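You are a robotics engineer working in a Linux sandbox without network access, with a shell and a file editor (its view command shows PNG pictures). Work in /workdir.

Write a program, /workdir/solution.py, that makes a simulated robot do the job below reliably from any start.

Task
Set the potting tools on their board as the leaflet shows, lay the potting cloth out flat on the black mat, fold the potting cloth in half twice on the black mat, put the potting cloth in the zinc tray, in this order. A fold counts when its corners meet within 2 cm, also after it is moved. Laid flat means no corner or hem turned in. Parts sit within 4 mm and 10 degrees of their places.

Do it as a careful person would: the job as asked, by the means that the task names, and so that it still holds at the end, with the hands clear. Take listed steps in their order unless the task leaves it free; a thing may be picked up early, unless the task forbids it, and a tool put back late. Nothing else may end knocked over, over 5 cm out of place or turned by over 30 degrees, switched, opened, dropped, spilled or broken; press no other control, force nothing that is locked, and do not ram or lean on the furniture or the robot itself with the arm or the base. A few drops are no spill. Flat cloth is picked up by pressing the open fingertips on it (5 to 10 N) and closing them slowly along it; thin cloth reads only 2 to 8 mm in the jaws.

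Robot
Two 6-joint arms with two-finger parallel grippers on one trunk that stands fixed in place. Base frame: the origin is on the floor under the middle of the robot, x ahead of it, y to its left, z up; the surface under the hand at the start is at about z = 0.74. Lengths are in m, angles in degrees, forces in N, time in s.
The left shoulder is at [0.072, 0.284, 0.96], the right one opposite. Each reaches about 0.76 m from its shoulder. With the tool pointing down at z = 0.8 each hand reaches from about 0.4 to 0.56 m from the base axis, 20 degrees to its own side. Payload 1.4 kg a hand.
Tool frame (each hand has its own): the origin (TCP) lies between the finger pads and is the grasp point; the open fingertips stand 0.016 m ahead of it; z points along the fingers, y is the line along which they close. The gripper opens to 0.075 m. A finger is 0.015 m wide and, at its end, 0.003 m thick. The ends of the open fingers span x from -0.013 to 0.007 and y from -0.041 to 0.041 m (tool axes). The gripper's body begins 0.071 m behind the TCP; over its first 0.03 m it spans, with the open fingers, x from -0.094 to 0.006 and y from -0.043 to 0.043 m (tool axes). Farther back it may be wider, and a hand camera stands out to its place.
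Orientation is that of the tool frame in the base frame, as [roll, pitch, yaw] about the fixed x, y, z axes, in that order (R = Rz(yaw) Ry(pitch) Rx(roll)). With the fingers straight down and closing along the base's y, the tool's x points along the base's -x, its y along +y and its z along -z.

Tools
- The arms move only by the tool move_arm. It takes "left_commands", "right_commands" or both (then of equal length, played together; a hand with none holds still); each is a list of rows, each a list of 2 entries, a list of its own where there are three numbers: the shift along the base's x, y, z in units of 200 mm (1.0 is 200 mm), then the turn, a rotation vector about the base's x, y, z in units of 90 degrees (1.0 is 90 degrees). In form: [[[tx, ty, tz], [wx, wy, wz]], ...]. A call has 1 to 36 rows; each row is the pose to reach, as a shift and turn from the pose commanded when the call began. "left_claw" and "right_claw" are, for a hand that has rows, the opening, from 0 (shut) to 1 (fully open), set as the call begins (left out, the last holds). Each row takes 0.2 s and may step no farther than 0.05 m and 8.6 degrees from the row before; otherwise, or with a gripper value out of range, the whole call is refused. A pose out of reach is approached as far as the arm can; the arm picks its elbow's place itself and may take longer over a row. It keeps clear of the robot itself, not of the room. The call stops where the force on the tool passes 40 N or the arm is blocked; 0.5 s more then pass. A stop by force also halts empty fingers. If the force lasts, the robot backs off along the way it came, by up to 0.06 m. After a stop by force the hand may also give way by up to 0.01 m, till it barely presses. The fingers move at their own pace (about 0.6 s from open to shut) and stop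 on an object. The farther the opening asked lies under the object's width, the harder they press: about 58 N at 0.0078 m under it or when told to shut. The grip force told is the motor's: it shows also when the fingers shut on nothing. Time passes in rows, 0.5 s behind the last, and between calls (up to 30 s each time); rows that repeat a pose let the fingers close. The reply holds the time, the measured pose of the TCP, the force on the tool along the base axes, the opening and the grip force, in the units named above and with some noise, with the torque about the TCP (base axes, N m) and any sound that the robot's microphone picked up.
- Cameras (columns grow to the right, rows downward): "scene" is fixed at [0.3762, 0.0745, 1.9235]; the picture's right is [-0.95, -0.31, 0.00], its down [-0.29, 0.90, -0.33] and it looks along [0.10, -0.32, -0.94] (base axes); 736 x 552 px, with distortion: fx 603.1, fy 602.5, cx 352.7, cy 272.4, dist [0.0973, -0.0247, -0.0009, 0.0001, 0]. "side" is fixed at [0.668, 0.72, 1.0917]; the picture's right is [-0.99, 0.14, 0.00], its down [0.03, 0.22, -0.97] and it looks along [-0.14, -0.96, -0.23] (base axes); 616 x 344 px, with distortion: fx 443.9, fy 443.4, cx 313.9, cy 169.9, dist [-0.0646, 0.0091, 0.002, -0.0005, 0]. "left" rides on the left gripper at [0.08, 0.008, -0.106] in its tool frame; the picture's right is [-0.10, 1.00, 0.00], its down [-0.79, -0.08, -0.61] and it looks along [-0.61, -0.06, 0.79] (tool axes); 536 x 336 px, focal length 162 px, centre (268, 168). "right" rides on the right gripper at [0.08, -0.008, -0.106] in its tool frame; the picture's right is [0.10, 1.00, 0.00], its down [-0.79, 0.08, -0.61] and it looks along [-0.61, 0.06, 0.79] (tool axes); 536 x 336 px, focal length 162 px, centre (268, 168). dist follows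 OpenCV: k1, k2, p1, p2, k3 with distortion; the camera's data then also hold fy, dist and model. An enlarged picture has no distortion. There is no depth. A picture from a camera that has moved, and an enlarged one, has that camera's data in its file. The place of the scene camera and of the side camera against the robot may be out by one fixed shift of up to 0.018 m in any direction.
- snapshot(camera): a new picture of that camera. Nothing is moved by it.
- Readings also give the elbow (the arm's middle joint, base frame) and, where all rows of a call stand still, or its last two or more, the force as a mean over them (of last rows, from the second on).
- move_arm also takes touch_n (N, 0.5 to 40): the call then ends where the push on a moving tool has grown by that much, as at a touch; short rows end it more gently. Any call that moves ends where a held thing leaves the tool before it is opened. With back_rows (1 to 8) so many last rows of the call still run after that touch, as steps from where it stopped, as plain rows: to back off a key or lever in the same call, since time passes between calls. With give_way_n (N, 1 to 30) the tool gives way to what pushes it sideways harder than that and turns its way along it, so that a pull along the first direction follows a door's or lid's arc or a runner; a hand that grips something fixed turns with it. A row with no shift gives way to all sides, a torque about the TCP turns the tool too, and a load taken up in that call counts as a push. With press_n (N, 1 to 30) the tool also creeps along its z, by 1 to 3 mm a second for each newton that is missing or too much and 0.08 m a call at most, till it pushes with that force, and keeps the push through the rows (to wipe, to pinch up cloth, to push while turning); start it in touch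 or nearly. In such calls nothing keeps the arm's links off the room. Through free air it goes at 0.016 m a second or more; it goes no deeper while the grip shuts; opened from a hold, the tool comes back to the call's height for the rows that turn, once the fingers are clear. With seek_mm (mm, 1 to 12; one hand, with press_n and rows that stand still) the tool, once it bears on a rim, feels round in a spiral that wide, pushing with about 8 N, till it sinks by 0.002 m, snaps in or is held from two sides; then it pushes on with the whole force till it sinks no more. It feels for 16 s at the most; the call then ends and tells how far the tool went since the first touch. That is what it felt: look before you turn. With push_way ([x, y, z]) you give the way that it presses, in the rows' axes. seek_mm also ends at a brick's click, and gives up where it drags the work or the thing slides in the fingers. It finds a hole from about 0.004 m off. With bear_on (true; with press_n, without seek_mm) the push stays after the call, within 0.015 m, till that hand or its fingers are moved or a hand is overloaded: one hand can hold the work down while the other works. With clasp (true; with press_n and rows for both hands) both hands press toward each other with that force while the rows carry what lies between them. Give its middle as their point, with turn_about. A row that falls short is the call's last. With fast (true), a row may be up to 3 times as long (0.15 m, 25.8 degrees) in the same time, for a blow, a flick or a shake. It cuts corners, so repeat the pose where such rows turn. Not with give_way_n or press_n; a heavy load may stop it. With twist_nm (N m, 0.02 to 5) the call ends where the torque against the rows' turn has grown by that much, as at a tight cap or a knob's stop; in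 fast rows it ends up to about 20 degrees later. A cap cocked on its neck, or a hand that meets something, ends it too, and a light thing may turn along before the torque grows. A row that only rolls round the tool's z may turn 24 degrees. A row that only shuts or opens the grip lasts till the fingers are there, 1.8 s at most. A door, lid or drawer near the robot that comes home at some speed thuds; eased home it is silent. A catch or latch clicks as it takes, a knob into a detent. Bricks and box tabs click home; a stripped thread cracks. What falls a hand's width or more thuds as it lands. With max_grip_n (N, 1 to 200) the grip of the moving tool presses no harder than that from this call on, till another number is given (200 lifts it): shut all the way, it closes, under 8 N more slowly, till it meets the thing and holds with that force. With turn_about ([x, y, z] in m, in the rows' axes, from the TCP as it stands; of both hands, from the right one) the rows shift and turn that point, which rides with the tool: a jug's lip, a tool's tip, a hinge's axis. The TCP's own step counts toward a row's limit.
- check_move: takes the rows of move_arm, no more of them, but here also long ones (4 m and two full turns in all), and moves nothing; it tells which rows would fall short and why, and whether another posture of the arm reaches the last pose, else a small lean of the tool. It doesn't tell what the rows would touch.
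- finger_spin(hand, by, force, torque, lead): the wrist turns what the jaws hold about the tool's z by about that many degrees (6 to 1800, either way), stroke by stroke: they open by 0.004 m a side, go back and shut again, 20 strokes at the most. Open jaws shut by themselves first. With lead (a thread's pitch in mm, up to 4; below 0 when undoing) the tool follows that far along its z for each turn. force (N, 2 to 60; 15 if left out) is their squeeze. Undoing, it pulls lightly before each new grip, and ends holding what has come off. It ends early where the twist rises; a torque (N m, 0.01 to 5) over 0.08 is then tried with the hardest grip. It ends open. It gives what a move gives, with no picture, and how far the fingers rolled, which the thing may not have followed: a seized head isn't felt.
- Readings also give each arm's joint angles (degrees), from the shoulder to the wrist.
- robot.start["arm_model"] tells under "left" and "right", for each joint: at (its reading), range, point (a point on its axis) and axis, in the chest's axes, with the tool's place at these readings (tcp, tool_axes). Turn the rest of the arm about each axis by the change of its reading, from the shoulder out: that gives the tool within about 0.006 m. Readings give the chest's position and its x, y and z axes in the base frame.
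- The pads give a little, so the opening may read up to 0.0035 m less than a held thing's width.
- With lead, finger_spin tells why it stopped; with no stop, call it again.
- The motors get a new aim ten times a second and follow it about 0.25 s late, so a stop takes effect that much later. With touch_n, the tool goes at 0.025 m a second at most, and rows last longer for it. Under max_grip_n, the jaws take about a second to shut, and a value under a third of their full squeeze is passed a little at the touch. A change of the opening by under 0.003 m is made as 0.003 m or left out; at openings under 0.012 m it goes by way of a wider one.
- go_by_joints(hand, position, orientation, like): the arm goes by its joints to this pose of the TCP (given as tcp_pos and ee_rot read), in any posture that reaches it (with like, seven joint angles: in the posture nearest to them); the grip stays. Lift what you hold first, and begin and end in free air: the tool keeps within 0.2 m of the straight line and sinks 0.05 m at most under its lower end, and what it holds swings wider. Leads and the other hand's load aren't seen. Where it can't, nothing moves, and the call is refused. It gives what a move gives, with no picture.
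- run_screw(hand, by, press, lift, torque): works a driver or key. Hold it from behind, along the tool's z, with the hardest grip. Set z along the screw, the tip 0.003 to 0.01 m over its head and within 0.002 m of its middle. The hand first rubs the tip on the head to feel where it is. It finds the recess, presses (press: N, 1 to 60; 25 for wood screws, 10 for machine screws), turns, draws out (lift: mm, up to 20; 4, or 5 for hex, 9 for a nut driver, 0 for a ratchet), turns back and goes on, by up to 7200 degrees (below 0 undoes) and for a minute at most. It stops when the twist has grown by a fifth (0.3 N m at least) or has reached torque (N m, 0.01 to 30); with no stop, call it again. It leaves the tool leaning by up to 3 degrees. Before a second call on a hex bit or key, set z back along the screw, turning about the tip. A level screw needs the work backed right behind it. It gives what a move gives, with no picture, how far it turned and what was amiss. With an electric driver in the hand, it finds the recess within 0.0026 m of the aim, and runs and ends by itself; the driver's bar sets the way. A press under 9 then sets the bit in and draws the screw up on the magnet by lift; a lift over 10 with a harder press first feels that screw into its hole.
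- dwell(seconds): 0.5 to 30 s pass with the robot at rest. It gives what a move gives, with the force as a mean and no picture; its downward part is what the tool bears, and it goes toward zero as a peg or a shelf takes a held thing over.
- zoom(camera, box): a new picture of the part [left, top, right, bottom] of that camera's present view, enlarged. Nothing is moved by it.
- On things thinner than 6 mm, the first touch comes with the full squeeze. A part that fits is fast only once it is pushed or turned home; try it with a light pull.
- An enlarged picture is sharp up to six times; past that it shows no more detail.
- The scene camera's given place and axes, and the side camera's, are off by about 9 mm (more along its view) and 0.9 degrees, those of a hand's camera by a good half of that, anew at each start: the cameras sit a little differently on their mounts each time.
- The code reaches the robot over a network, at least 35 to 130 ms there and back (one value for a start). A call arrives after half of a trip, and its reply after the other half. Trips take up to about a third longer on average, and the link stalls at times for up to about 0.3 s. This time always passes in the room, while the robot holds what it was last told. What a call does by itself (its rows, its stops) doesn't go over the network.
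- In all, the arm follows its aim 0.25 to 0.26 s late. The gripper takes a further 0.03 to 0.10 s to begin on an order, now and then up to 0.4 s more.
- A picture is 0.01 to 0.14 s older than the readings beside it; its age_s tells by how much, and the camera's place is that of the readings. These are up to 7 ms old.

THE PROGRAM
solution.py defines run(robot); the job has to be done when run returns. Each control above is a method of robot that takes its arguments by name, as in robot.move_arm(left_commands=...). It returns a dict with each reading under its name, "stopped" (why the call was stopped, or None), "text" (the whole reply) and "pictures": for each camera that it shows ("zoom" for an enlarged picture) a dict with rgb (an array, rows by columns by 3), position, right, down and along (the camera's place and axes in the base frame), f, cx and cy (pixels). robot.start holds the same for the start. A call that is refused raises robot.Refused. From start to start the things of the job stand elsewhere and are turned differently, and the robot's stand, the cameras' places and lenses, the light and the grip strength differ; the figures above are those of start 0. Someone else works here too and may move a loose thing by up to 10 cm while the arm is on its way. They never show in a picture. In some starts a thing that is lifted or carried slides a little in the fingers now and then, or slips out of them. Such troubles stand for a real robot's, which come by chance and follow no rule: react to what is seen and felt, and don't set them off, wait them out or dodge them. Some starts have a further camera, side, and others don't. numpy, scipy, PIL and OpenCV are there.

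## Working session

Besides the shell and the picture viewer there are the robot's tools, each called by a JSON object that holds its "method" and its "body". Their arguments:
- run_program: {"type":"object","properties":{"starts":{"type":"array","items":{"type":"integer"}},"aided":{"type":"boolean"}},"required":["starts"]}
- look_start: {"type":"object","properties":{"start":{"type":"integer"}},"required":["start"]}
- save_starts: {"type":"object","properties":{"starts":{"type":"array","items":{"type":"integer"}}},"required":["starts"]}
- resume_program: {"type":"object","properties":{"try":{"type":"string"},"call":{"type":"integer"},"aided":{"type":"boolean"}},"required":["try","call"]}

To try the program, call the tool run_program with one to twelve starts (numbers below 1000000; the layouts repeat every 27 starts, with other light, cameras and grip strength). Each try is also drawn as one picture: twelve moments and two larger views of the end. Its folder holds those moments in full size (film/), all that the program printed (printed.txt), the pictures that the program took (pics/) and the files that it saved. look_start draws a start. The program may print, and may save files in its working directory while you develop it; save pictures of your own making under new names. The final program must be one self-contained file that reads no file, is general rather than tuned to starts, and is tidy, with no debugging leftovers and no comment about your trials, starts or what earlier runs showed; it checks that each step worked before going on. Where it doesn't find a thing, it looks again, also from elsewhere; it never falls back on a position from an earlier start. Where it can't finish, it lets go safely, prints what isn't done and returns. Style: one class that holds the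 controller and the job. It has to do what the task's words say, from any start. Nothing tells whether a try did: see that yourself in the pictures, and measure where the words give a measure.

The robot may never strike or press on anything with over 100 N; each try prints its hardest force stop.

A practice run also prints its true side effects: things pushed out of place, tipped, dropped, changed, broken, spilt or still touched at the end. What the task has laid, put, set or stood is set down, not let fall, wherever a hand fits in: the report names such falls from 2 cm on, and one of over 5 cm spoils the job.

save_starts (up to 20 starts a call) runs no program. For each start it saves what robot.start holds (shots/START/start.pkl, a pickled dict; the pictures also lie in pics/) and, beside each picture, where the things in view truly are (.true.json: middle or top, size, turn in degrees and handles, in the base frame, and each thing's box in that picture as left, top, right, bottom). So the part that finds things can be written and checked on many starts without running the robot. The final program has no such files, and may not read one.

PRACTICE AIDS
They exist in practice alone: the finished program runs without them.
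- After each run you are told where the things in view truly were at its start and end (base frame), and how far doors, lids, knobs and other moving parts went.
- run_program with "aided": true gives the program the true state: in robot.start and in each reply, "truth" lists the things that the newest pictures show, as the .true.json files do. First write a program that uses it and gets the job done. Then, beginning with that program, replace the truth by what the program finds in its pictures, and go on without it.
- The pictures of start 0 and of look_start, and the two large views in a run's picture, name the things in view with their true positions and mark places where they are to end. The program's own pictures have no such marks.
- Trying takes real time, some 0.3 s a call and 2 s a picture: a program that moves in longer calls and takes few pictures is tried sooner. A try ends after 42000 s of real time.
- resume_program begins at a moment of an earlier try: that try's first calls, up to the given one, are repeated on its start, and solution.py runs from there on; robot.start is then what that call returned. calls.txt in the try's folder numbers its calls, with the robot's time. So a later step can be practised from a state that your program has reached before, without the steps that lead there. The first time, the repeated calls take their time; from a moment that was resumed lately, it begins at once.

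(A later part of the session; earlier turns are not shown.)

```bash
cd /workdir && cat src/g_arms.py; grep -n "def dev_pinch" -A8 exp/*.py; grep -n "def dev_round" -A22 exp/clib.py exp/plib.py
```

```text
class PottingJob:
    """Drives the two arms through the whole job."""

    def __init__(self, robot):
        self.robot = robot
        self.reading = robot.start
        self.errors = {h: np.zeros(len(ERROR_SPREAD)) for h in HANDS}
        self.band = {h: np.tile(FRICTION_BAND, (2, 1)) for h in HANDS}
        self.aim = {h: self.motor_angles(h) for h in HANDS}
        self.sense = {h: np.zeros(6) for h in HANDS}
        self.aim_lost, self.parking = dict.fromkeys(HANDS, True), dict.fromkeys(HANDS, PARKED)
        self.gains = {name: colour_gain(p["rgb"]) for name, p in robot.start["pictures"].items()}
        self.scene, self.scene_pose = camera_of(robot.start["pictures"]["scene"]), None
        self.mat = self.board = self.tray = None
        self.poses, self.first_seen, self.rolls, self.decoys = {}, {}, {}, []
        self.handled, self.delivered, self.seated, self.inspected = set(), set(), set(), set()
        self.ground, self.heap, self.homes, self.spreads = None, [], {}, iter(range(45))

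    # ------------------------------------------------------------ moving

    def motor_angles(self, hand):
        return solve_arm(hand, read_pose(self.reading, hand))[0]

    def where(self, hand):
        return true_pose(hand, self.errors[hand], self.motor_angles(hand), self.sense[hand])

    def gap(self, hand):
        return self.reading[hand + "_finger_gap"]

    def angles_for(self, hand, T):
        """Motor angles that put the tool at these true poses, backlash aside, and their slack."""
        q, slack = solve_arm(hand, pose(p=-self.errors[hand][16:19]) @ T)
        q = q - joint_errors(self.errors[hand], q, 0.0)
        return q, np.minimum(slack + 0.07 * (slack > 0), np.minimum(q - JOINT_LOW, JOINT_HIGH - q).min(-1))

    def aims_along(self, hand, path):
        """Motor aims that lead each joint along a path through its friction band and backlash."""
        anchor, sense = self.motor_angles(hand), self.sense[hand].copy()
        play = self.errors[hand][6:12]
        lag = self.aim[hand] - anchor
        anchor = anchor + play * sense
        aims, senses = [], []
        for q in path:
            moving = np.abs(q - anchor) > 0.0015
            way = np.sign(q - anchor)
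            band = np.where(way > 0, *self.band[hand]) * friction_load(q)
            stuck = np.clip(lag * way, band, 1.6 * band) if len(path) == 1 else band
            lag, sense, anchor = np.where(moving, way * stuck, lag), np.where(moving, way, sense), np.where(moving, q, anchor)
            aims.append(np.clip(anchor - play * sense + lag, JOINT_LOW, JOINT_HIGH))
            senses.append(sense)
        return aims, senses

    def regain_aim(self, hand):
        """Aims the motors where they stand: a stop or a pressing move leaves their aim unknown."""
        self.aim[hand], self.aim_lost[hand] = self.motor_angles(hand), False
        try:
            self.reading = self.robot.go_by_joints(hand=hand, position=self.reading[hand + "_tcp_pos"], like=self.reading[hand + "_joint angles"],
                                                   orientation=self.reading[hand + "_ee_rot"])
        except self.robot.Refused:
            self.aim_lost[hand] = True

    def next_rows(self, goals, stretch):
        """Takes as many motor aims off the list as make one call; gives the rows and the last aims."""
        last = {h: self.aim[h] for h in goals[0]}
        origins = {h: tool_pose(h, q) for h, q in last.items()}
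        rows, before = {h: [] for h in last}, {h: np.zeros((2, 3)) for h in last}
        for _ in range(36):
            for parts in itertools.count(1):
                aims = {h: q + (goals[0][h] - q) / parts for h, q in last.items()}
                row = {h: pose_change(origins[h], tool_pose(h, q)) for h, q in aims.items()}
                if all((np.linalg.norm(row[h] - before[h], axis=1) <= stretch * ROW_LIMITS).all() for h in last):
                    break
            last, before = aims, row
            for h in last:
                rows[h].append((row[h] / ROW_UNITS[:, None]).tolist())
            if parts == 1:
                goals.pop(0)
            if not goals or max(norm(r[1]) for r in row.values()) > 2.4:
                break
        return rows, last

    def play(self, paths, claws=None, still=1, free=False, **options):
        """Runs joint paths of one or both hands together; returns why it was stopped, or None."""
        for h in paths:
            if self.aim_lost[h] and "press_n" not in options:
                self.regain_aim(h)
        plans = {h: self.aims_along(h, p) for h, p in paths.items()}
        goals = [{h: plans[h][0][min(i, len(p) - 1)] for h, p in paths.items()} for i in range(max(map(len, paths.values())) + still)]
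        start, stopped, short = {h: self.motor_angles(h) for h in paths}, None, False
        while goals and not stopped:
            rows, aims = self.next_rows(goals, 3 if options.get("fast") else 1)
            call = {h + "_commands": r for h, r in rows.items()}
            call.update({h + "_claw": float(np.clip(gap / FULL_GAP, 0, 1)) for h, gap in (claws or {}).items()})
            self.reading, claws = self.robot.move_arm(**call, **options), None
            self.aim.update(aims)
            short = short or "short by" in self.reading["text"]
            behind = max(np.abs(self.motor_angles(h) - aims[h]).max() for h in paths) > 0.09 or shortfall(self.reading) > 0.03
            stopped = self.reading["stopped"] or ("blocked" if short and behind else None)
        for h in paths:
            q, sense = self.motor_angles(h), plans[h][1][-1]
            self.aim_lost[h] = bool(stopped or short or "press_n" in options or self.aim_lost[h])
            moved = np.abs(q - start[h]) > 0.003
            self.sense[h] = np.where(moved, np.sign(q - start[h]) if stopped else sense, self.sense[h])
            if free and still and not self.aim_lost[h]:
                self.learn_friction(h, [start[h], *paths[h]], sense)
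        return stopped

    def learn_friction(self, hand, path, sense):
        """Follows how far each joint trails its aim, up and down, after it has moved slowly through free air."""
        q = self.motor_angles(hand)
        slow = ((q - path[0]) * sense > 0.006) & (np.abs(path[-1] - path[-2]) < 0.06)
        seen = np.clip((self.aim[hand] - q) * sense / friction_load(q), 0.2 * FRICTION_BAND, 2.2 * FRICTION_BAND)
        self.band[hand] += 0.25 * np.array([slow & (sense > 0), slow & (sense < 0)]) * (seen - self.band[hand])

    def line(self, hand, goal, step=0.04, start=None):
        """Joint path of a straight move, one entry for each 0.2 s."""
        start = self.where(hand) if start is None else start
        count = math.ceil(max(norm(goal[:3, 3] - start[:3, 3]) / step, norm(turn_of(inverse(start) @ goal)) / 0.13, 1e-9))
        return list(self.angles_for(hand, np.array([blend(start, goal, (i + 1) / count) for i in range(count)]))[0])

    def swing(self, hand, goal, start=None):
        """Joint path with all joints turning evenly to these motor angles."""
        start = self.motor_angles(hand) if start is None else start
        poses = [tool_pose(hand, start + (goal - start) * s) for s in np.linspace(0, 1, 9)]
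        steps = [inverse(A) @ B for A, B in zip(poses, poses[1:])]
        count = math.ceil(8 * max(max(norm(S[:3, 3]) / 0.045, norm(turn_of(S)) / 0.136) for S in steps) + 1e-9)
        return [start + (goal - start) * (i + 1) / count for i in range(count)]

    def settle(self, hand, goal, within=0.0012, tries=4):
        """Nudges the tool until it rests at a pose, its height less strictly; gives how far off it stays."""
        for _ in range(tries):
            shift, twist = pose_change(self.where(hand), goal)
            if (norm(shift * [1, 1, 0.4]) < within and norm(twist) < 0.02) or self.play({hand: [self.angles_for(hand, goal)[0]]}):
                break
        return norm(pose_change(self.where(hand), goal)[0])

    # ------------------------------------------------------------ looking

    def picture(self, name, box=None):
        """A developed picture with the camera at its best known pose and the robot blanked out."""
        if box is None:
            cam = camera_of(self.robot.snapshot(camera=name)["pictures"][name])
            if self.gains.get(name) is None:
                self.gains[name] = colour_gain(cam.rgb)
        else:
            cam = camera_of(self.robot.zoom(camera=name, box=[int(round(b)) for b in box])["pictures"]["zoom"])
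        if name in HANDS:
            cam.angles, cam.sense = solve_arm(name, cam.T @ inverse(MOUNT[name]))[0], self.sense[name].copy()
            cam.T = true_pose(name, self.errors[name], cam.angles, cam.sense) @ true_mount(name, self.errors[name])
        elif self.scene_pose is not None:
            cam.T = self.scene_pose
        gain = self.gains[name]
        return cover(develop(cam, np.ones(3) if gain is None else gain), self.robot_mask(cam, name))

    def pixels_of(self, name, points):
        """Where points would show in a camera's whole picture, and that picture's size."""
        if name in HANDS:
            return project(NS(T=self.where(name) @ true_mount(name, self.errors[name]), **HAND_LENS), points), 2 * HAND_LENS["c"] + 1
        return project(moved_camera(self.scene, self.scene_pose), points), np.array(self.scene.rgb.shape[1::-1])

    def zoom_on(self, name, points):
        """An enlarged picture that holds these points."""
        pixels, size = self.pixels_of(name, np.reshape(points, (-1, 3)))
        return self.picture(name, [*np.clip(pixels.min(0), 0, size - 30), *np.clip(pixels.max(0), 30, size)])

    def lookouts(self):
        """Takes each hand in turn to places high over the table and yields it there, for a look from elsewhere."""
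        for hand in HANDS:
            for q in self.calibration_poses(hand, 3):
                self.play({hand: self.way_to(hand, q)}, still=3, free=True)
                yield hand
            self.park()

    def robot_mask(self, cam, name):
        mask = np.zeros(cam.rgb.shape[:2], np.uint8)
        paint_hull(mask, cam, box_corners(*PLATFORM))
        for hand in HANDS:
            T = cam.T @ inverse(true_mount(hand, self.errors[hand])) if hand == name else self.where(hand)
            for block in hand_blocks(self.gap(hand)):
                paint_hull(mask, cam, apply(T, block))
            if hand != name:
                joints = np.vstack([SHOULDER[hand] - 0.08 * UP, arm_joints(hand, self.motor_angles(hand))])
                for a, b in zip(joints, joints[1:]):
                    paint_hull(mask, cam, np.vstack([box_corners(a, 0.035), box_corners(b, 0.035)]))
        return cv2.dilate(mask, np.ones((5, 5), np.uint8))

    def survey(self, cam, least):
        """Finds mat, board and tray in a scene picture and fits the camera's pose to them; tells whether this share of their edges showed."""
        mat, board, hidden = find_mat(cam)[0], find_board(cam)[0], cam.covered.astype(np.uint8)
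        if board is None:
            return False
        overlaid = hidden.copy()
        for T, half in ((board, BOARD_HALF), (find_tray(cam)[0], TRAY_HALF)):
            paint_hull(overlaid, cam, apply(T, box_corners([0, 0, 0], [*half + 0.005, 0.01])))

        def views(v):
            c, b = moved_camera(cam, nudged(cam.T, v)), slid(board, v[9:])
            return [(c, slid(mat, v[6:9]), MAT_EDGES, overlaid), (c, b, lambda: board_edges(c, b), hidden)]

        fit = fit_outlines(views, [0.015] * 3 + [0.012] * 3 + [0.02, 0.02, 0.05] * 2, (8, 5, 3, 2))
        log('survey %.2f %d' % (fit.share, fit.good))  # DEV
        if fit.share > least:
            self.scene_pose, self.mat, self.board = nudged(cam.T, fit.v), slid(mat, fit.v[6:9]), slid(board, fit.v[9:])
            self.tray = find_tray(moved_camera(cam, self.scene_pose))[0]
        return self.tray is not None

    def sight_landmarks(self, hand, cam, reaches):
        """Fits the pose of a hand's camera to the mat and the board."""
        T = true_pose(hand, self.errors[hand], cam.angles, cam.sense) @ true_mount(hand, self.errors[hand])

        def views(v):
            c = moved_camera(cam, nudged(T, v))
            return [(c, self.mat, MAT_EDGES, None), (c, self.board, lambda: board_edges(c, self.board), None)]

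        fit = fit_outlines(views, np.repeat([0.06, 0.02], 3), reaches)
        return NS(hand=hand, angles=cam.angles, sense=cam.sense, covariance=fit.covariance, from_mat=inverse(self.mat) @ nudged(T, fit.v))

    def calibration_poses(self, hand, count):
        """Well spread postures, high over the table, from which the hand camera sees the mat's edges."""
        rng = np.random.default_rng(0)
        rim = apply(self.mat, MAT_EDGES[0].points[::6])
        options = []
        for _ in range(1500):
            p = np.r_[self.mat[:2, 3] + rng.uniform(-0.42, 0.42, 2), rng.uniform(0.94, 1.02)]
            out = heading(p - SHOULDER[hand])
            T = pose(hand_axes(out + rng.uniform(-1.6, 1.6), rng.uniform(0, 0.7), out + rng.uniform(-1.2, 1.2)), p)
            q, slack = solve_arm(hand, T)
            if slack < 0.1 or p[0] < 0.27 or SIDE[hand] * p[1] < -0.2 or abs(out) > 1.3 or not self.clear_of_leaflet(p, 0.14):
                continue
            v = apply(inverse(T @ MOUNT[hand]), rim)
            n = v[:, :2] / np.maximum(v[:, 2:], 1e-3)
            seen = (np.abs(n[:, 0]) < 1.6) & (np.abs(n[:, 1]) < 1.0) & ((n[:, 1] < -0.1) | (np.abs(n[:, 0]) > 0.8))
            options.append((seen.mean(), q))
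        options = np.array([q for _, q in sorted(options, key=lambda o: -o[0])[:max(3 * count, len(options) // 2)]])
        chosen, scale = [options[0]], np.array([1.5, 1.5, 1.0, 1.0, 1.5, 0.6])
        while len(chosen) < count:
            chosen.append(options[np.min([np.linalg.norm((options - c) * scale, axis=1) for c in chosen], 0).argmax()])
        route = [min(chosen, key=lambda q: q[0])]
        while len(route) < count:
            route.append(min((q for q in chosen if not any(q is r for r in route)), key=lambda q: np.abs(q - route[-1]).max()))
        return route

    def clear_of_leaflet(self, p, margin):
        return True if self.board is None else (apply(inverse(self.table_frame()), p)[0] < 0.27 - margin + 0.05)

    def table_frame(self):
        """The mat's pose turned so that its x points from the robot toward the back of the table."""
        across = unit(self.board[:2, 3] - self.tray[:2, 3])
        yaw = heading(self.mat[:, 0])
        yaw += round(wrap(heading(across) - math.pi / 2 - yaw) / (math.pi / 2)) * math.pi / 2
        return flat_pose(*self.mat[:3, 3], yaw)

    def fit_arms(self, sightings, tips):
        """Fits both arms' errors and the place of the surveyed table to the hand cameras' poses and fingertip pixels."""
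        size = len(ERROR_SPREAD)
        spread = np.r_[ERROR_SPREAD, ERROR_SPREAD, 0.025, 0.025, 0.02]
        noise = np.diag([0.004 ** 2] * 3 + [0.001 ** 2] * 3)
        whiten = [np.linalg.inv(np.linalg.cholesky(s.covariance + noise)) for s in sightings]

        def misses(w):
            errors, mat = dict(zip(HANDS, (w * spread)[:-3].reshape(2, size))), slid(self.mat, (w * spread)[-3:])
            mounts = {h: true_mount(h, errors[h]) for h in HANDS}
            out = [(project(NS(T=mounts[h], **HAND_LENS), TIP_CORNERS) - tips[h]).ravel() / 0.3 for h in HANDS]
            for s, W in zip(sightings, whiten):
                model = true_pose(s.hand, errors[s.hand], s.angles, s.sense) @ mounts[s.hand]
                out.append(W @ pose_change(mat @ s.from_mat, model)[::-1].ravel())
            return np.concatenate([w] + [miss / (1 + miss @ miss / 40) ** 0.35 for miss in out])

        start = np.r_[self.errors["left"], self.errors["right"], 0, 0, 0] / spread
        result = optimize.least_squares(misses, start, method="lm", xtol=1e-4, ftol=1e-4)
        v = result.x * spread
        move = slid(self.mat, v[-3:]) @ inverse(self.mat)
        self.errors = dict(zip(HANDS, v[:-3].reshape(2, size)))
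        self.scene_pose, self.mat, self.board, self.tray = (move @ T for T in (self.scene_pose, self.mat, self.board, self.tray))
        self.tip_miss = result.fun[len(spread):len(spread) + 8] * 0.3  # DEV
        return np.linalg.norm(result.fun[len(spread) + 8:].reshape(-1, 6), axis=1)

    def calibrate(self):
        """Each hand looks at the table from several postures; that gives its arm's errors and the scene camera's."""
        views = {hand: [] for hand in HANDS}
        for hand in HANDS:
            for q in self.calibration_poses(hand, 9):
                self.play({hand: self.swing(hand, q)}, still=4, free=True)
                views[hand].append(self.picture(hand))
            self.park([hand])
            self.gains[hand] = np.median([g for g in (colour_gain(cam.rgb) for cam in views[hand]) if g is not None] or [np.ones(3)], 0)
            for cam in views[hand]:
                cover(develop(cam, self.gains[hand]), cam.covered)
        tips = {hand: fingertip_pixels(hand, views[hand]) for hand in HANDS}
        for reaches in ((30, 20, 12, 7, 4, 2), (8, 4, 2)):
            sightings = [self.sight_landmarks(hand, cam, reaches) for hand in HANDS for cam in views[hand]]
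            misses = self.fit_arms(sightings, tips)
        log('calib %.1f' % misses.max())  # DEV
exp/plib.py:52:def dev_pinch(j,h,T):
exp/plib.py-53-    if tcloth(j): log('   corner dist',np.round(np.linalg.norm(true_corners(j)[:,:2]+offset(j)-apply(T,FINGERTIP)[:2],axis=1)*1e3).astype(int).tolist())
exp/plib.py-54-def dev_fetched(j,g):
exp/plib.py-55-    v=j.look_at_cloth()
exp/plib.py-56-    if v: log('   fetched',keepv(j,v,'round',marks=[x.point for x in g.values()]))
exp/plib.py-57-def restore_from(robot,f):
exp/plib.py-58-    d=pickle.load(open(f,'rb'));j=PottingJob.__new__(PottingJob);vars(j).update(d);j.robot=Counted(robot);j.reading=robot.start;j.aim_lost=dict.fromkeys(HANDS,True);j.parking=getattr(j,'parking',dict.fromkeys(HANDS,PARKED));j.first_seen={};j.heap=[];j.spreads=iter(range(45));return j
exp/plib.py-59-def landing_pics(j,label):
exp/plib.py-60-    ims=[]
exp/plib.py:13:def dev_round(j,v,g):
exp/plib.py-14-    log('ROUND',keepv(j,v,'round',marks=[x.point for x in (g or {}).values()]),'share %.2f'%v.share,g and {h:'%.1f'%x.hem for h,x in g.items()},tshort(j),'t %.0f n %d'%(j.reading['clock'],j.robot.n))
exp/plib.py-15-def dev_near(j,near,view,point): keepv(j,near,'near',point=point)
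exp/plib.py-16-def dev_hang(j): pass
exp/plib.py-17-def dev_laid(j):
exp/plib.py-18-    j.robot.snapshot(camera='left');log('   laid',pairs(j))
exp/plib.py-19-def pairs(j):
exp/plib.py-20-    t=tcloth(j)
exp/plib.py-21-    if not t: return ''
exp/plib.py-22-    C=np.array(t['own_corners']);return {'%d%d'%(a,b):np.round((C[b]-C[a])*1e3).astype(int).tolist() for a,b in itertools.combinations(range(4),2) if norm(C[a]-C[b])<.12}
exp/plib.py-23-def dev_place(j,p): j.flat_truth=true_corners(j).copy();log('   fold: grip %d mid %s way %d %s'%(np.degrees(heading(p.grip.u)),p.middle,np.degrees(heading(p.way)),np.round(p.parts,1)),'tilt',[round(np.degrees(np.arcsin(abs(p.plans[h][-1][2,1])))) for h in HANDS])
exp/plib.py-24-def dev_ridge(j,view,place,shifts):
exp/plib.py-25-    ref=keepv(j,view,'ref');C0=np.array(j.flat_truth);g=place.grip
exp/plib.py-26-    for h in HANDS:
exp/plib.py-27-        p=g.middle+SIDE[h]*g.reach*g.u;v=j.look_at_cloth(h,p,.2)
exp/plib.py-28-        if v: keepv(j,v,'lift',hand=h,T=j.where(h),ref=ref,point=p,way=place.way,shift=shifts[h],u=g.u)
exp/plib.py-29-    log('   hems moved',np.round((true_corners(j)-C0)[:,:2]@place.way*1e3))
exp/plib.py-30-def folded_view(j,tag,near=None):
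exp/plib.py-31-    j.park();j.track_furniture(j.picture('scene'));v=j.look_at_cloth('scene',near);w=j.look_at_cloth('scene',v.middle,.24 if v.share>.35 else .16)
exp/plib.py-32-    log('FOLD',keepv(j,w,tag),'share %.3f'%w.share,pairs(j),'top',(tcloth(j) or {}).get('top_z'),'t %.0f n %d'%(j.reading['clock'],j.robot.n));return w
exp/plib.py-33-def offset(j): return j.mat[:2,3]-np.array(j.robot.truth['black mat']['top'][:2]) if 'black mat' in j.robot.truth else np.zeros(2)
exp/plib.py-34-def tpose(j,n):
exp/plib.py-35-    t=j.robot.truth.get(n);return t and (np.round(np.array(t['centre'][:2])*1e3).tolist(),t['yaw'])
```

View /workdir/runs/089_start168/film.png

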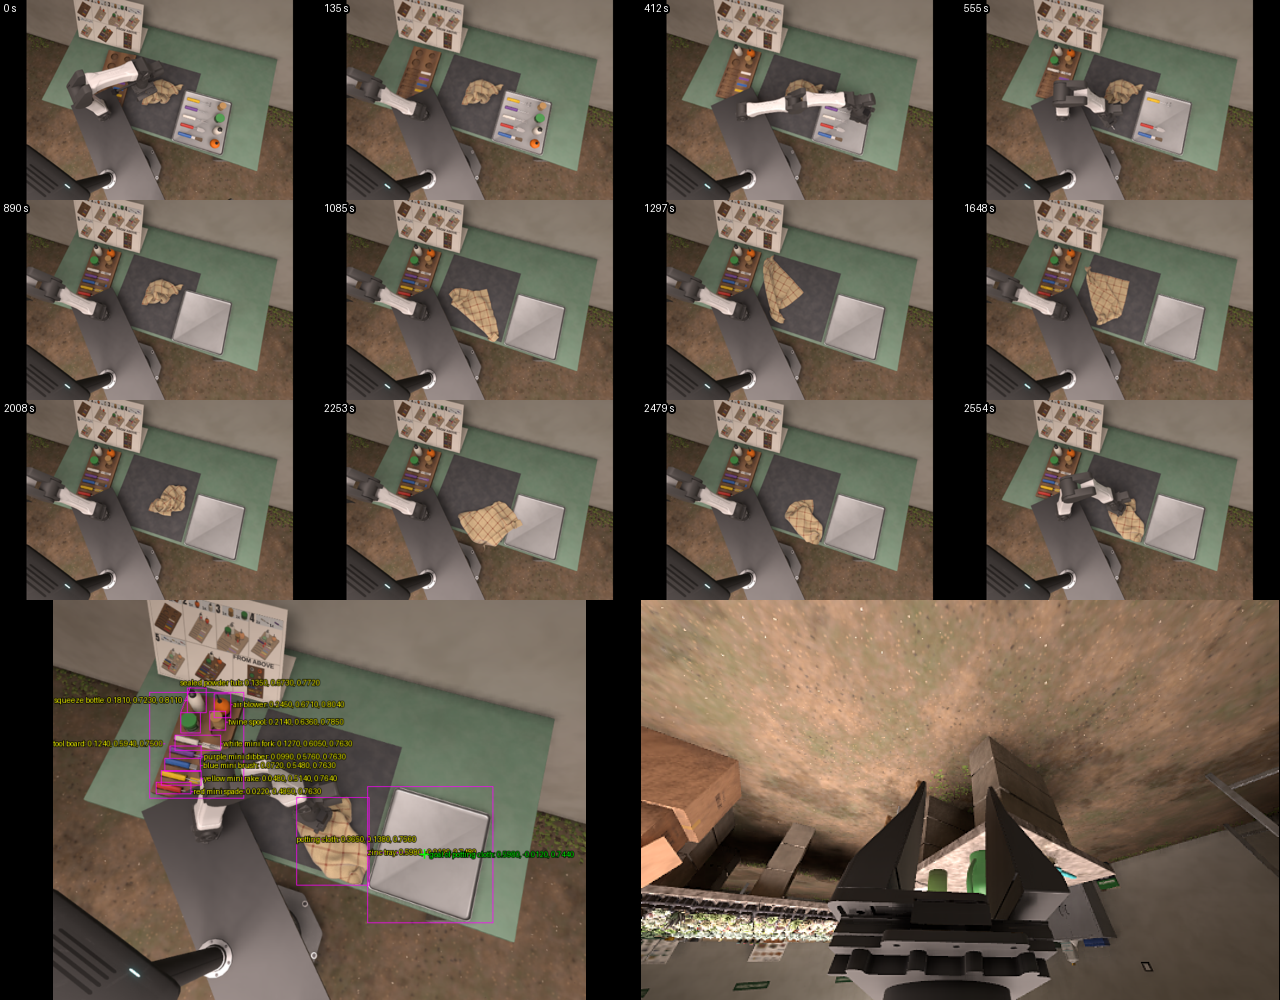

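```bash
cd /workdir && cat t144.py | head -60; cat mock.py | head -80; ls runs/089_start168/v_* | head -40; grep -n "def keepv" -A12 exp/plib.py; grep -n "STANCES\|NEAR_TURNS" src/*.py | head
```

```text
# smoke test of the cloth stage on painted views
exec(open('t107.py').read().split("if __name__")[0]);VERB=True
import re
for n in set(re.findall(r'\b(dev_\w+)\(',''.join(open(f).read() for f in glob.glob('src/*.py')))): globals()[n]=lambda *a: None
def vl(f):
    d=pickle.load(open(f,'rb'));rgb=cv2.imdecode(d['rgb'],1);n=rgb.shape[0];unk=np.unpackbits(d['unk'])[:n*n].reshape(n,n)>0
    V=cloth_view(d['origin'],d['tones'].astype(np.float32),unk);c=NS(rgb=rgb);develop(c,G);return np.clip(c.image,0,255).astype(np.uint8),V.mask,V
d='runs/088_start111';G=pickle.load(open(sorted(glob.glob(d+'/ck_*'))[0],'rb'))['gains']['scene']
j=laid_out(3);j.track_furniture=lambda c:None
def show(f,at=None):
    rgb,m,V=vl(f);paint(j,rgb,m,(0,0) if at is None else at-j.mat[:2,3]-(V.middle-V.origin-len(rgb)/2000))
show(sorted(glob.glob(d+'/v_*smooth*'))[-1]);w=j.fold_once();print('fold1',w)
show(sorted(glob.glob(d+'/v_*strip*'))[-1]);j.robot.width=.004;c=j.fold_again(np.array([0,-1.]));print('fold2',c)
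P=sorted(glob.glob(d+'/v_*packet*'))[-1];show(P);j.robot.width=.005
def dev_laid(j): show(P,j.tray[:2,3])
print('stow',j.stow_cloth(c,.0115))
show(P);j.spreads=iter(range(3));print('redo',j.lay_flat())
show(P,j.tray[:2,3]);j.spreads=iter(range(3));print('redo tray',j.lay_flat())
show('runs/088_start108/v_013_smooth.pkl');j.spreads=iter(range(4));j.robot.width=.002;print('tucked',j.lay_flat())
# kinematic stand-in for the robot: catches crashes and infeasible plans offline
exec(open('/workdir/dev.py').read())
import time
def log(*a):
    if VERB: print(*a)
VERB=True
def dev_hang(j): pass
def dev_end(j): pass
def TT(t,z=None):
    c=t.get('centre',t.get('top'));return flat_pose(c[0],c[1],c[2] if z is None else z,math.radians(t['yaw']))
def layout(i):
    t={}
    for k in (i%27+27,i%27):
        if k<40: t.update(truth(k))
    for f in glob.glob('/workdir/tmp/truth_%d.pkl'%(i%27)): t={**pickle.load(open(f,'rb')),**t}
    if 'kit tray' in t: t.setdefault('zinc tray',t['kit tray'])
    if i%27==10: t.setdefault('black mat',{'top':[.416,.19,.742],'yaw':-90})
    return t
class Mock:
    class Refused(Exception): pass
    def __init__(s,i):
        s.start=start(i);s.cmd={h:read_pose(s.start,h) for h in HANDS};s.gap={h:.075 for h in HANDS};s.clock=0;s.tex=None;s.width=.002;s.maxspan=9;s.calls=0;s.stuck={};s.far=0
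    def read(s):
        r={'stopped':None,'clock':s.clock,'text':''};P={h:s.stuck.get(h,s.cmd[h]).copy() for h in HANDS}
        d=apply(P['left'],FINGERTIP)-apply(P['right'],FINGERTIP)
        if max(s.gap.values())<.005 and norm(d)>s.maxspan and P['left'][2,3]>1:
            for h in HANDS: P[h][:3,3]-=SIDE[h]*unit(d)*(norm(d)-s.maxspan)*.25
        for h in HANDS:
            r[h+'_tcp_pos']=P[h][:3,3].tolist();r[h+'_ee_rot']=Rotation.from_matrix(P[h][:3,:3]).as_euler('xyz',degrees=True).tolist();r[h+'_finger_gap']=s.gap[h];r[h+'_ft_force']=[0,0,0];r[h+'_grip_force']=0;r[h+'_joint angles']=[0]*7
        return r
    def move_arm(s,**k):
        s.calls+=1
        for h in HANDS:
            rows=k.get(h+'_commands')
            if rows is None: continue
            assert 1<=len(rows)<=36;A=s.cmd[h];last=A;m=3 if k.get('fast') else 1
            for t,w in rows:
                T=pose(turn(np.array(w)*math.pi/2)@A[:3,:3],A[:3,3]+np.array(t)*.2);S=inverse(last)@T
                assert norm(S[:3,3])<=.05*m and norm(turn_of(S))<=math.radians(8.6)*m,('row too long',norm(S[:3,3]),norm(turn_of(S)));last=T
                s.far+=solve_arm(h,T)[1]<-.05 and h not in s.stuck
            s.cmd[h]=last;n=len(rows)
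            if 'press_n' in k and h not in s.stuck:
                s.stuck[h]=last;s.cmd[h]=shifted(last,(k['press_n']+3)*give(h,solve_arm(h,last)[0])[1])
            elif 'press_n' not in k: s.stuck.pop(h,0)
            if h+'_claw' in k: s.gap[h]=max(s.width,k[h+'_claw']*.075)
        s.clock+=.2*n+.6;return s.read()
    def go_by_joints(s,hand,position,orientation,like=None):
        s.cmd[hand]=pose(Rotation.from_euler('xyz',orientation,degrees=True).as_matrix(),position);s.stuck.pop(hand,0);s.clock+=1;return s.read()
    def check_move(s,**k): return {"text":""}
    def dwell(s,seconds): s.clock+=seconds;return s.read()
    def cam(s,name,box=None):
        p=dict(s.start['pictures'][name]);h,w=p['rgb'].shape[:2]
        if name in HANDS:
            T=s.cmd[name]@MOUNT[name];p.update(position=T[:3,3],right=T[:3,0],down=T[:3,1],along=T[:3,2])
        if box is not None:
            assert box[2]>box[0] and box[3]>box[1] and box[0]>=0 and box[1]>=0 and box[2]<=w and box[3]<=h,box
            k=min(736/(box[2]-box[0]),736/(box[3]-box[1]));w,h=int(k*(box[2]-box[0])),int(k*(box[3]-box[1]))
            p.update(f=p['f']*k,fy=p.get('fy',p['f'])*k,cx=(p['cx']-box[0])*k,cy=(p['cy']-box[1])*k,dist=None)
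        c=camera_of(p);P=on_plane(c,np.stack(np.meshgrid(np.arange(w),np.arange(h)),-1),MAT_Z)
        p['rgb']=sample(s.tex,(P[...,:2]-s.org)/.001);return p
    def snapshot(s,camera): return {'pictures':{camera:s.cam(camera)}}
    def zoom(s,camera,box): return {'pictures':{'zoom':s.cam(camera,box)}}
def mock_job(i):
    r=Mock(i);j=PottingJob(r);t=layout(i)
    j.band={h:np.zeros((2,6)) for h in HANDS};j.learn_friction=lambda *a:0;j.calibrated=True;j.scene_pose=j.scene.T;j.gains={k:np.ones(3) for k in j.gains}
    j.park()
    j.mat=TT(t['black mat'],MAT_Z);j.board=TT(t['tool board'],BOARD_Z);j.tray=TT(t['zinc tray'],TRAY_Z)
    return j,t
def board_talls(j):
    return {n:[solid(j.board@pose(p=[x,y,h/2-.01]),(0,0,h/2),r)] for n,x,y,r,h in (('blower',.041,.136,.025,.112),('bottle',-.043,.136,.021,.126),('spool',.041,.066,.019,.05),('tub',-.043,.066,.025,.047))}
def paint(j,rgb=None,mask=None,shift=(0,0),yaw=0):
    r=j.robot;r.org=j.mat[:2,3]-.6;G=lift_to(plan_points(j.mat[:2,3],.6),MAT_Z);tex=np.zeros(G.shape,np.uint8);tex[:]=TABLE_GREEN
    tex[(np.abs(apply(inverse(j.mat),G)[...,:2])<MAT_HALF).all(2)]=(75,73,75)
    if rgb is not None:
        px=(apply(inverse(flat_pose(*(j.mat[:2,3]+shift),0,yaw)),G)[...,:2])/.001+len(rgb)/2
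        m=sample(mask,px)>.5;tex[m]=sample(rgb,px)[m]
    r.tex=tex
def saved_cloth(f):
    rgb=np.array(Image.open(f).convert('RGB'))[::-1].copy();c=NS(rgb=rgb);develop(c,colour_gain(rgb))
    unk=np.zeros((600,600),bool);unk[:,:62]=1
runs/089_start168/v_000_round.pkl
runs/089_start168/v_001_round.pkl
runs/089_start168/v_002_round.pkl
runs/089_start168/v_003_round.pkl
runs/089_start168/v_004_round.pkl
runs/089_start168/v_005_round.pkl
runs/089_start168/v_006_round.pkl
runs/089_start168/v_007_round.pkl
runs/089_start168/v_008_round.pkl
runs/089_start168/v_009_round.pkl
runs/089_start168/v_010_round.pkl
runs/089_start168/v_011_round.pkl
runs/089_start168/v_012_round.pkl
runs/089_start168/v_013_round.pkl
runs/089_start168/v_014_round.pkl
runs/089_start168/v_015_round.pkl
runs/089_start168/v_016_round.pkl
runs/089_start168/v_017_round.pkl
runs/089_start168/v_018_round.pkl
runs/089_start168/v_019_round.pkl
runs/089_start168/v_020_round.pkl
runs/089_start168/v_021_round.pkl
runs/089_start168/v_022_round.pkl
runs/089_start168/v_023_round.pkl
4:def keepv(j,v,tag,**more):
5-    k='%03d_%s'%(len(VIEWS),tag);VIEWS.append(k)
6-    pickle.dump(dict(origin=v.origin,tones=v.tones.astype(np.float16),unk=np.packbits(v.unk),rgb=cv2.imencode('.png',v.rgb)[1],truth=tcloth(j),mat=j.mat,tmat=getattr(j.robot,'truth',{}).get('black mat'),scene=j.scene_pose,**more),open('v_%s.pkl'%k,'wb'));return k
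7-def tshort(j):
8-    t=tcloth(j)
9-    if not t: return ''
10-    C=np.array(t['own_corners']);return 'open %.2f tshort %s z %s'%(t['lies_open'],np.round(376-np.linalg.norm(C-np.roll(C,1,0),axis=1)*1e3).astype(int).tolist(),np.round(C[:,2]*1e3-742).astype(int).tolist())
11-def dev_smooth(j,v,s,astray):
12-    log('SMOOTH',keepv(j,v,'smooth'),'share %.3f flaw %.0f astray %.0f'%(v.share,s.flaw*1e3,astray*1e3),*[np.round(x*1e3).astype(int).tolist() for x in (s.missing,s.notches,s.short,s.slack[:2])],tshort(j),'t %.0f'%j.reading['clock'])
13-def dev_round(j,v,g):
14-    log('ROUND',keepv(j,v,'round',marks=[x.point for x in (g or {}).values()]),'share %.2f'%v.share,g and {h:'%.1f'%x.hem for h,x in g.items()},tshort(j),'t %.0f n %d'%(j.reading['clock'],j.robot.n))
15-def dev_near(j,near,view,point): keepv(j,near,'near',point=point)
16-def dev_hang(j): pass
src/d_space.py:66:STANCES = np.array([turn([side, 0, 0]) @ hand_axes(yaw, lean, 0.0) for yaw in np.radians(np.arange(-112, 113, 14))
src/d_space.py:68:NEAR_TURNS = np.array([turn([side, 0, 0]) @ turn([0, lean, 0]) for lean in np.radians(np.arange(-48, 49, 6))
src/h_plan.py:112:        last, turns = self.angles_for(hand, start)[0][None], NEAR_TURNS if hinge is None else hinge_turns(hinge)
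src/h_plan.py:116:                T = tip_poses(np.concatenate([wish @ turns, turn([0, 0, heading(p - SHOULDER[hand])]) @ STANCES]), p)
src/m_room.py:39:            T = tip_poses(turn(heading(point - SHOULDER[hand]) * UP) @ STANCES, point)
```

```bash
cd /workdir && cat t107.py | head -30; cat > t148.py <<'E'
# rebuild lifts of recorded rounds: closest approach of the arms along the dense path
exec(open('t107.py').read().split("if __name__")[0]);VERB=True
import re,sys
for n in set(re.findall(r'\b(dev_\w+)\(',''.join(open(f).read() for f in glob.glob('src/*.py')))): globals()[n]=lambda *a: None
def vl(f):
    d=pickle.load(open(f,'rb'));rgb=cv2.imdecode(d['rgb'],1);n=rgb.shape[0];unk=np.unpackbits(d['unk'])[:n*n].reshape(n,n)>0
    V=cloth_view(d['origin'],d['tones'].astype(np.float32),unk);V.d=d;return V
def from_ck(d,lay):
    j=laid_out(lay);c=pickle.load(open(sorted(glob.glob(d+'/ck_*'))[0],'rb'))
    for k in ('mat','board','tray','poses','errors'): setattr(j,k,c[k])
    return j
def put(j,h,T): j.robot.cmd[h]=tool_pose(h,j.angles_for(h,T)[0]);j.robot.gap[h]=.002;j.reading=j.robot.read();j.aim[h]=j.motor_angles(h)
if __name__=='__main__':
  d=sys.argv[1];txt=open(d+'/dev.txt').read()
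  for k in sys.argv[2:]:
    j=from_ck(d,int(d.split('start')[1])%27);V=vl(d+'/v_%03d_round.pkl'%int(k));S=edge_spots(V)
    order=re.findall(r"'(left|right)'",re.search(r'ROUND %03d_round.*'%int(k),txt)[0]);held={}
    for h,p in zip(order,V.d['marks']):
        i=np.linalg.norm(S.points-p,axis=1).argmin();held[h]=NS(spot=p,point=p,along=S.along[i])
    poses,c=j.pinch_pair({h:held[h].point for h in HANDS},{h:heading(held[h].along) for h in HANDS},PINCH_GAP,.2)
    for h in HANDS: held[h].pose=poses[h];put(j,h,shifted(poses[h],.025*UP))
    print('ROUND',k,{h:held[h].point for h in HANDS},'mat',j.mat[:2,3],np.degrees(heading(j.mat[:,0])))
    pl=j.play
    def play(paths,*a,**kw):
        if len(paths)==2:
            T={h:np.array([true_pose(h,j.errors[h],q,0.) for q in paths[h]]) for h in HANDS};ap=j.arms_apart(T)
            print('  apart',np.round(ap*1e3).astype(int).tolist());print('  span',np.round(1e3*np.linalg.norm(apply2(T['left'])-apply2(T['right']),axis=1)).astype(int).tolist())
            print('  end',[np.round(apply2(T[h])[-1],3) for h in HANDS],[np.round(np.degrees(paths[h][-1])) for h in HANDS])
        return pl(paths,*a,**kw)
    def apply2(T): return placed(T,FINGERTIP[None])[:,0]
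    j.play=play;j.robot.maxspan=.3
    j.lay_from_both_hands(V,held,False)
E
python3 t148.py runs/089_start168 12 13 17 18 2>&1 | cut -c1-260
```

```text
# tow feasibility for all layouts after making room
exec(open('mock.py').read());VERB=False
def room(j):
    j.homes={'board':j.board,'tray':j.tray}
    for _ in range(3):
        p=j.plan_board_aside()
        if p is None: break
        j.board=shifted(j.board,p.by)
    j.poses={it.name:j.board@it.seat for it in KIT}
    def drag(by): j.tray=shifted(j.tray,by)
    j.drag_tray=drag;j.clear_tray();del j.drag_tray
def laid_out(i):
    j,t=mock_job(i);f='tmp/room_%d.pkl'%i
    if os.path.exists(f): j.board,j.tray,j.homes=pickle.load(open(f,'rb'));j.poses={it.name:j.board@it.seat for it in KIT}
    else: room(j);pickle.dump((j.board,j.tray,j.homes),open(f,'wb'))
    return j
import os
if __name__=='__main__':
  for i in map(int,sys.argv[1:]):
    j=laid_out(i);to=j.to_tray();o=[]
    for d in (-.07,.08):
      m=j.mat[:2,3]+d*to
      for chir in (1,-1):
        apex=m+.135*to;along=-direction(heading(to)+chir*math.pi/4);back=-direction(heading(to)-chir*math.pi/4);p=apex+.01*back+.03*along;by=j.tray[:2,3]-m
        t0=time.time();pl=j.plan_tow(p,lift_to(back,0.),by+.015*to);o.append('%.1f%s tilt %.2f>%.2f %.0fs'%(pl.cost,pl.hand[0],pl.run/.025,math.atan2(pl.plans[pl.hand][-1][:2,2]@back,-pl.plans[pl.hand][-1][2,2]),time.time()-t0) if pl.cost<50 else 'inf')
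    print(i,'tray',j.tray[:2,3].round(2),'dist %.2f'%norm(j.tray[:2,3]-j.mat[:2,3]),'end %.2f'%norm(p+by+.015*to-SHOULDER['right'][:2]),o,flush=True)
ROUND 12 {'left': array([0.4146, 0.4095]), 'right': array([0.3879, 0.1841])} mat [0.3731 0.3165] 45.904942935245934
  apart [93, 99, 99, 100, 95, 91, 94, 98, 96, 96, 98, 96, 95, 93, 84, 75]
  span [227, 227, 227, 227, 227, 227, 224, 223, 221, 221, 220, 221, 221, 223, 224, 227]
  end [array([0.444, 0.449, 1.152]), array([0.317, 0.261, 1.152])] [array([-13.,   3.,  67.,  65.,  93., -70.]), array([66., 30., 55., 25., 98.,  6.])]
  apart [82]
  span [257]
  end [array([0.452, 0.461, 1.152]), array([0.309, 0.249, 1.152])] [array([-15.,   6.,  64.,  65.,  92., -71.]), array([66., 26., 62., 22., 98.,  6.])]
  apart [87]
  span [287]
  end [array([0.461, 0.474, 1.152]), array([0.3  , 0.236, 1.152])] [array([-17.,   9.,  61.,  66.,  91., -72.]), array([66., 22., 68., 21., 98.,  6.])]
  apart [97]
  span [317]
  end [array([0.469, 0.486, 1.152]), array([0.292, 0.224, 1.152])] [array([-18.,  12.,  58.,  66.,  89., -74.]), array([67., 18., 73., 19., 99.,  6.])]
  apart [104]
  span [347]
  end [array([0.478, 0.498, 1.152]), array([0.283, 0.211, 1.152])] [array([-20.,  15.,  53.,  67.,  89., -75.]), array([67., 14., 77., 18., 99.,  6.])]
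   stretch 0.227 -> 0.347 0.324 0.002 0.002
   flip -0.082 -1
   lay way 156 cost 0.39 10.5 drag 0.07 len 0.33 [array([0.3368, 0.555 ]), array([0.2101, 0.2718])]
  apart [108, 116, 130, 144, 152, 155, 157, 158, 159, 160, 160, 159, 159, 159, 159, 159, 157, 156, 156, 159, 163, 163, 164, 169, 168, 168, 169, 172, 174, 172, 172, 170, 167, 155, 145, 139, 135, 136, 137, 134, 132, 125, 120, 116, 113, 112, 101]
  span [322, 321, 319, 318, 317, 316, 315, 314, 314, 313, 313, 312, 312, 311, 311, 310, 310, 310, 310, 310, 310, 310, 310, 314, 318, 322, 326, 330, 334, 338, 342, 346, 350, 350, 350, 350, 350, 350, 350, 350, 350, 350, 350, 350, 350, 350, 310]
  end [array([0.337, 0.555, 0.747]), array([0.21 , 0.272, 0.747])] [array([-27.,  53.,  88.,  52., 108., -81.]), array([ 63.,  77.,  38.,  55.,  66., 104.])]
ROUND 13 {'left': array([0.5796, 0.2703]), 'right': array([0.3489, 0.1793])} mat [0.3731 0.3165] 45.904942935245934
  apart [36, 38, 40, 42, 45, 47, 49, 48, 52, 52, 52, 57, 63, 64, 66, 64, 63, 63, 64, 63, 56, 51, 48]
  span [248, 248, 248, 248, 248, 248, 248, 248, 246, 244, 242, 240, 238, 238, 237, 237, 237, 238, 239, 241, 242, 245, 248]
  end [array([0.45 , 0.458, 1.152]), array([0.311, 0.252, 1.152])] [array([-25.,  -1.,  75.,  50.,  80., -12.]), array([ 74.,  37.,  42.,  47., 110., -99.])]
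  apart [50]
  span [278]
  end [array([0.459, 0.47 , 1.152]), array([0.303, 0.24 , 1.152])] [array([-26.,   2.,  72.,  50.,  79., -12.]), array([ 74.,  32.,  51.,  44., 110., -99.])]
  apart [54]
  span [308]
  end [array([0.467, 0.483, 1.152]), array([0.294, 0.227, 1.152])] [array([-27.,   5.,  69.,  50.,  78., -13.]), array([ 75.,  27.,  58.,  42., 111., -99.])]
  apart [58]
  span [338]
  end [array([0.475, 0.495, 1.152]), array([0.286, 0.215, 1.152])] [array([-29.,   8.,  66.,  51.,  77., -14.]), array([ 75.,  23.,  64.,  40., 111., -98.])]
  apart [60, 69]
  span [344, 368]
  end [array([0.484, 0.507, 1.152]), array([0.277, 0.202, 1.152])] [array([-30.,  11.,  62.,  52.,  76., -15.]), array([ 76.,  19.,  69.,  39., 112., -98.])]
   stretch 0.248 -> 0.368 0.335 0.002 0.002
   flip 0.012 1
   lay way 6 cost 0.86 18.1 drag 0.0 len 0.33 [array([0.4994, 0.5   ]), array([0.5318, 0.1866])]
  apart [58, 62, 61, 60, 61, 62, 64, 66, 65, 64, 59, 50, 49, 50, 51, 67, 79, 93, 107, 121, 133, 143, 151, 156, 162, 169, 178, 188, 198, 202, 194, 185, 177, 170, 164, 164, 158, 155, 150, 146, 143]
  span [328, 321, 317, 314, 311, 309, 307, 305, 304, 304, 305, 307, 309, 312, 315, 315, 315, 315, 315, 315, 315, 320, 325, 330, 335, 340, 345, 350, 355, 355, 355, 355, 355, 355, 355, 355, 355, 355, 342, 328, 315]
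  end [array([0.499, 0.5  , 0.747]), array([0.532, 0.187, 0.747])] [array([-23.,  40., 108.,  -3.,  99.,  30.]), array([ 49.,  77.,  45.,  21.,  93., -97.])]
ROUND 17 {'left': array([0.3654, 0.3429]), 'right': array([0.4156, 0.1058])} mat [0.3731 0.3165] 45.904942935245934
  apart [70, 71, 73, 75, 74, 74, 71, 76, 82, 79, 77, 79, 81, 83, 81, 81, 82, 79, 73, 66, 52, 40]
  span [241, 241, 241, 241, 241, 241, 241, 236, 231, 227, 224, 223, 223, 222, 223, 223, 224, 226, 228, 231, 236, 241]
  end [array([0.448, 0.455, 1.152]), array([0.313, 0.255, 1.152])] [array([-13.,  -1.,  75.,  61.,  93., -97.]), array([ 71.,  38.,  39.,  41., 106., -47.])]
  apart [43]
  span [272]
  end [array([0.457, 0.467, 1.152]), array([0.304, 0.242, 1.153])] [array([-15.,   2.,  72.,  61.,  92., -99.]), array([ 72.,  32.,  49.,  37., 106., -47.])]
  apart [43]
  span [302]
  end [array([0.465, 0.48 , 1.152]), array([0.296, 0.23 , 1.153])] [array([ -17.,    4.,   70.,   61.,   91., -100.]), array([ 72.,  27.,  56.,  35., 106., -46.])]
  apart [48]
  span [332]
  end [array([0.473, 0.492, 1.152]), array([0.288, 0.217, 1.153])] [array([ -18.,    7.,   67.,   62.,   90., -101.]), array([ 73.,  23.,  62.,  33., 107., -46.])]
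  apart [51, 58]
  span [339, 362]
  end [array([0.482, 0.505, 1.152]), array([0.279, 0.205, 1.153])] [array([ -20.,   10.,   63.,   62.,   89., -102.]), array([ 74.,  19.,  68.,  32., 108., -46.])]
   stretch 0.242 -> 0.362 0.332 0.002 0.002
   flip 0.005 1
   lay way 6 cost 0.86 10.7 drag 0.0 len 0.33 [array([0.4994, 0.5   ]), array([0.5318, 0.1867])]
  apart [50, 54, 53, 56, 60, 66, 71, 70, 69, 68, 67, 66, 69, 69, 66, 63, 58, 72, 78, 88, 97, 105, 112, 123, 128, 135, 140, 146, 153, 163, 173, 176, 177, 175, 173, 172, 179, 188, 189, 181, 175, 164, 154, 144]
  span [327, 323, 319, 314, 309, 306, 304, 303, 303, 303, 303, 303, 304, 307, 309, 312, 315, 315, 315, 315, 315, 315, 315, 320, 325, 330, 335, 340, 345, 350, 355, 355, 355, 355, 355, 355, 355, 355, 355, 355, 355, 341, 328, 315]
  end [array([0.499, 0.5  , 0.747]), array([0.532, 0.187, 0.747])] [array([-22.,  40., 106.,   5.,  81., -77.]), array([ 54.,  79.,  48.,   7., 111., -83.])]
ROUND 18 {'left': array([0.3083, 0.2559]), 'right': array([0.3758, 0.0506])} mat [0.3731 0.3165] 45.904942935245934
  apart [74, 74, 74, 74, 73, 73, 89, 103, 98, 95, 94, 94, 92, 89, 88, 87, 84, 75, 63, 51]
  span [215, 215, 215, 215, 215, 215, 209, 203, 199, 196, 194, 193, 194, 196, 198, 200, 203, 207, 211, 215]
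  end [array([0.441, 0.444, 1.152]), array([0.32 , 0.266, 1.152])] [array([-12.,  -0.,  73.,  63.,  93., -83.]), array([ 63.,  40.,  33.,  52., 101.,  91.])]
  apart [56]
  span [245]
  end [array([0.449, 0.456, 1.152]), array([0.312, 0.253, 1.152])] [array([-14.,   2.,  70.,  63.,  92., -85.]), array([ 63.,  33.,  45.,  47., 101.,  91.])]
  apart [66]
  span [275]
  end [array([0.458, 0.469, 1.152]), array([0.303, 0.241, 1.152])] [array([-16.,   5.,  67.,  63.,  91., -86.]), array([ 63.,  28.,  53.,  44., 101.,  91.])]
  apart [75]
  span [305]
  end [array([0.466, 0.481, 1.152]), array([0.295, 0.229, 1.152])] [array([-17.,   7.,  64.,  64.,  90., -87.]), array([ 64.,  23.,  60.,  41., 102.,  91.])]
  apart [86]
  span [335]
  end [array([0.474, 0.494, 1.152]), array([0.287, 0.216, 1.152])] [array([-19.,  10.,  61.,  64.,  89., -88.]), array([ 64.,  19.,  66.,  40., 102.,  92.])]
  apart [89, 102]
  span [342, 365]
  end [array([0.483, 0.506, 1.152]), array([0.278, 0.204, 1.152])] [array([-20.,  13.,  57.,  65.,  88., -90.]), array([ 64.,  16.,  71.,  39., 102.,  92.])]
   stretch 0.215 -> 0.365 0.334 0.002 0.002
   flip -0.014 1
   lay way -44 cost 0.25 11.3 drag 0.0 len 0.33 [array([0.6499, 0.3158]), array([0.431 , 0.0898])]
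  apart [73, 64, 60, 55, 50, 46, 37, 20, 31, 33, 38, 45, 65, 86, 86, 86, 87, 93, 100, 107, 116, 129, 140, 146, 153, 160, 168, 173, 174, 175, 179, 179, 178]
  span [330, 326, 324, 323, 321, 320, 317, 314, 314, 314, 314, 314, 314, 314, 318, 321, 324, 329, 334, 339, 344, 349, 354, 354, 354, 354, 354, 354, 354, 354, 354, 354, 314]
  end [array([0.65 , 0.316, 0.747]), array([0.431, 0.09 , 0.747])] [array([ -1.,  56.,  79.,  10.,  72., -81.]), array([ 48.,  55.,  77.,  35., 112., 106.])]
```

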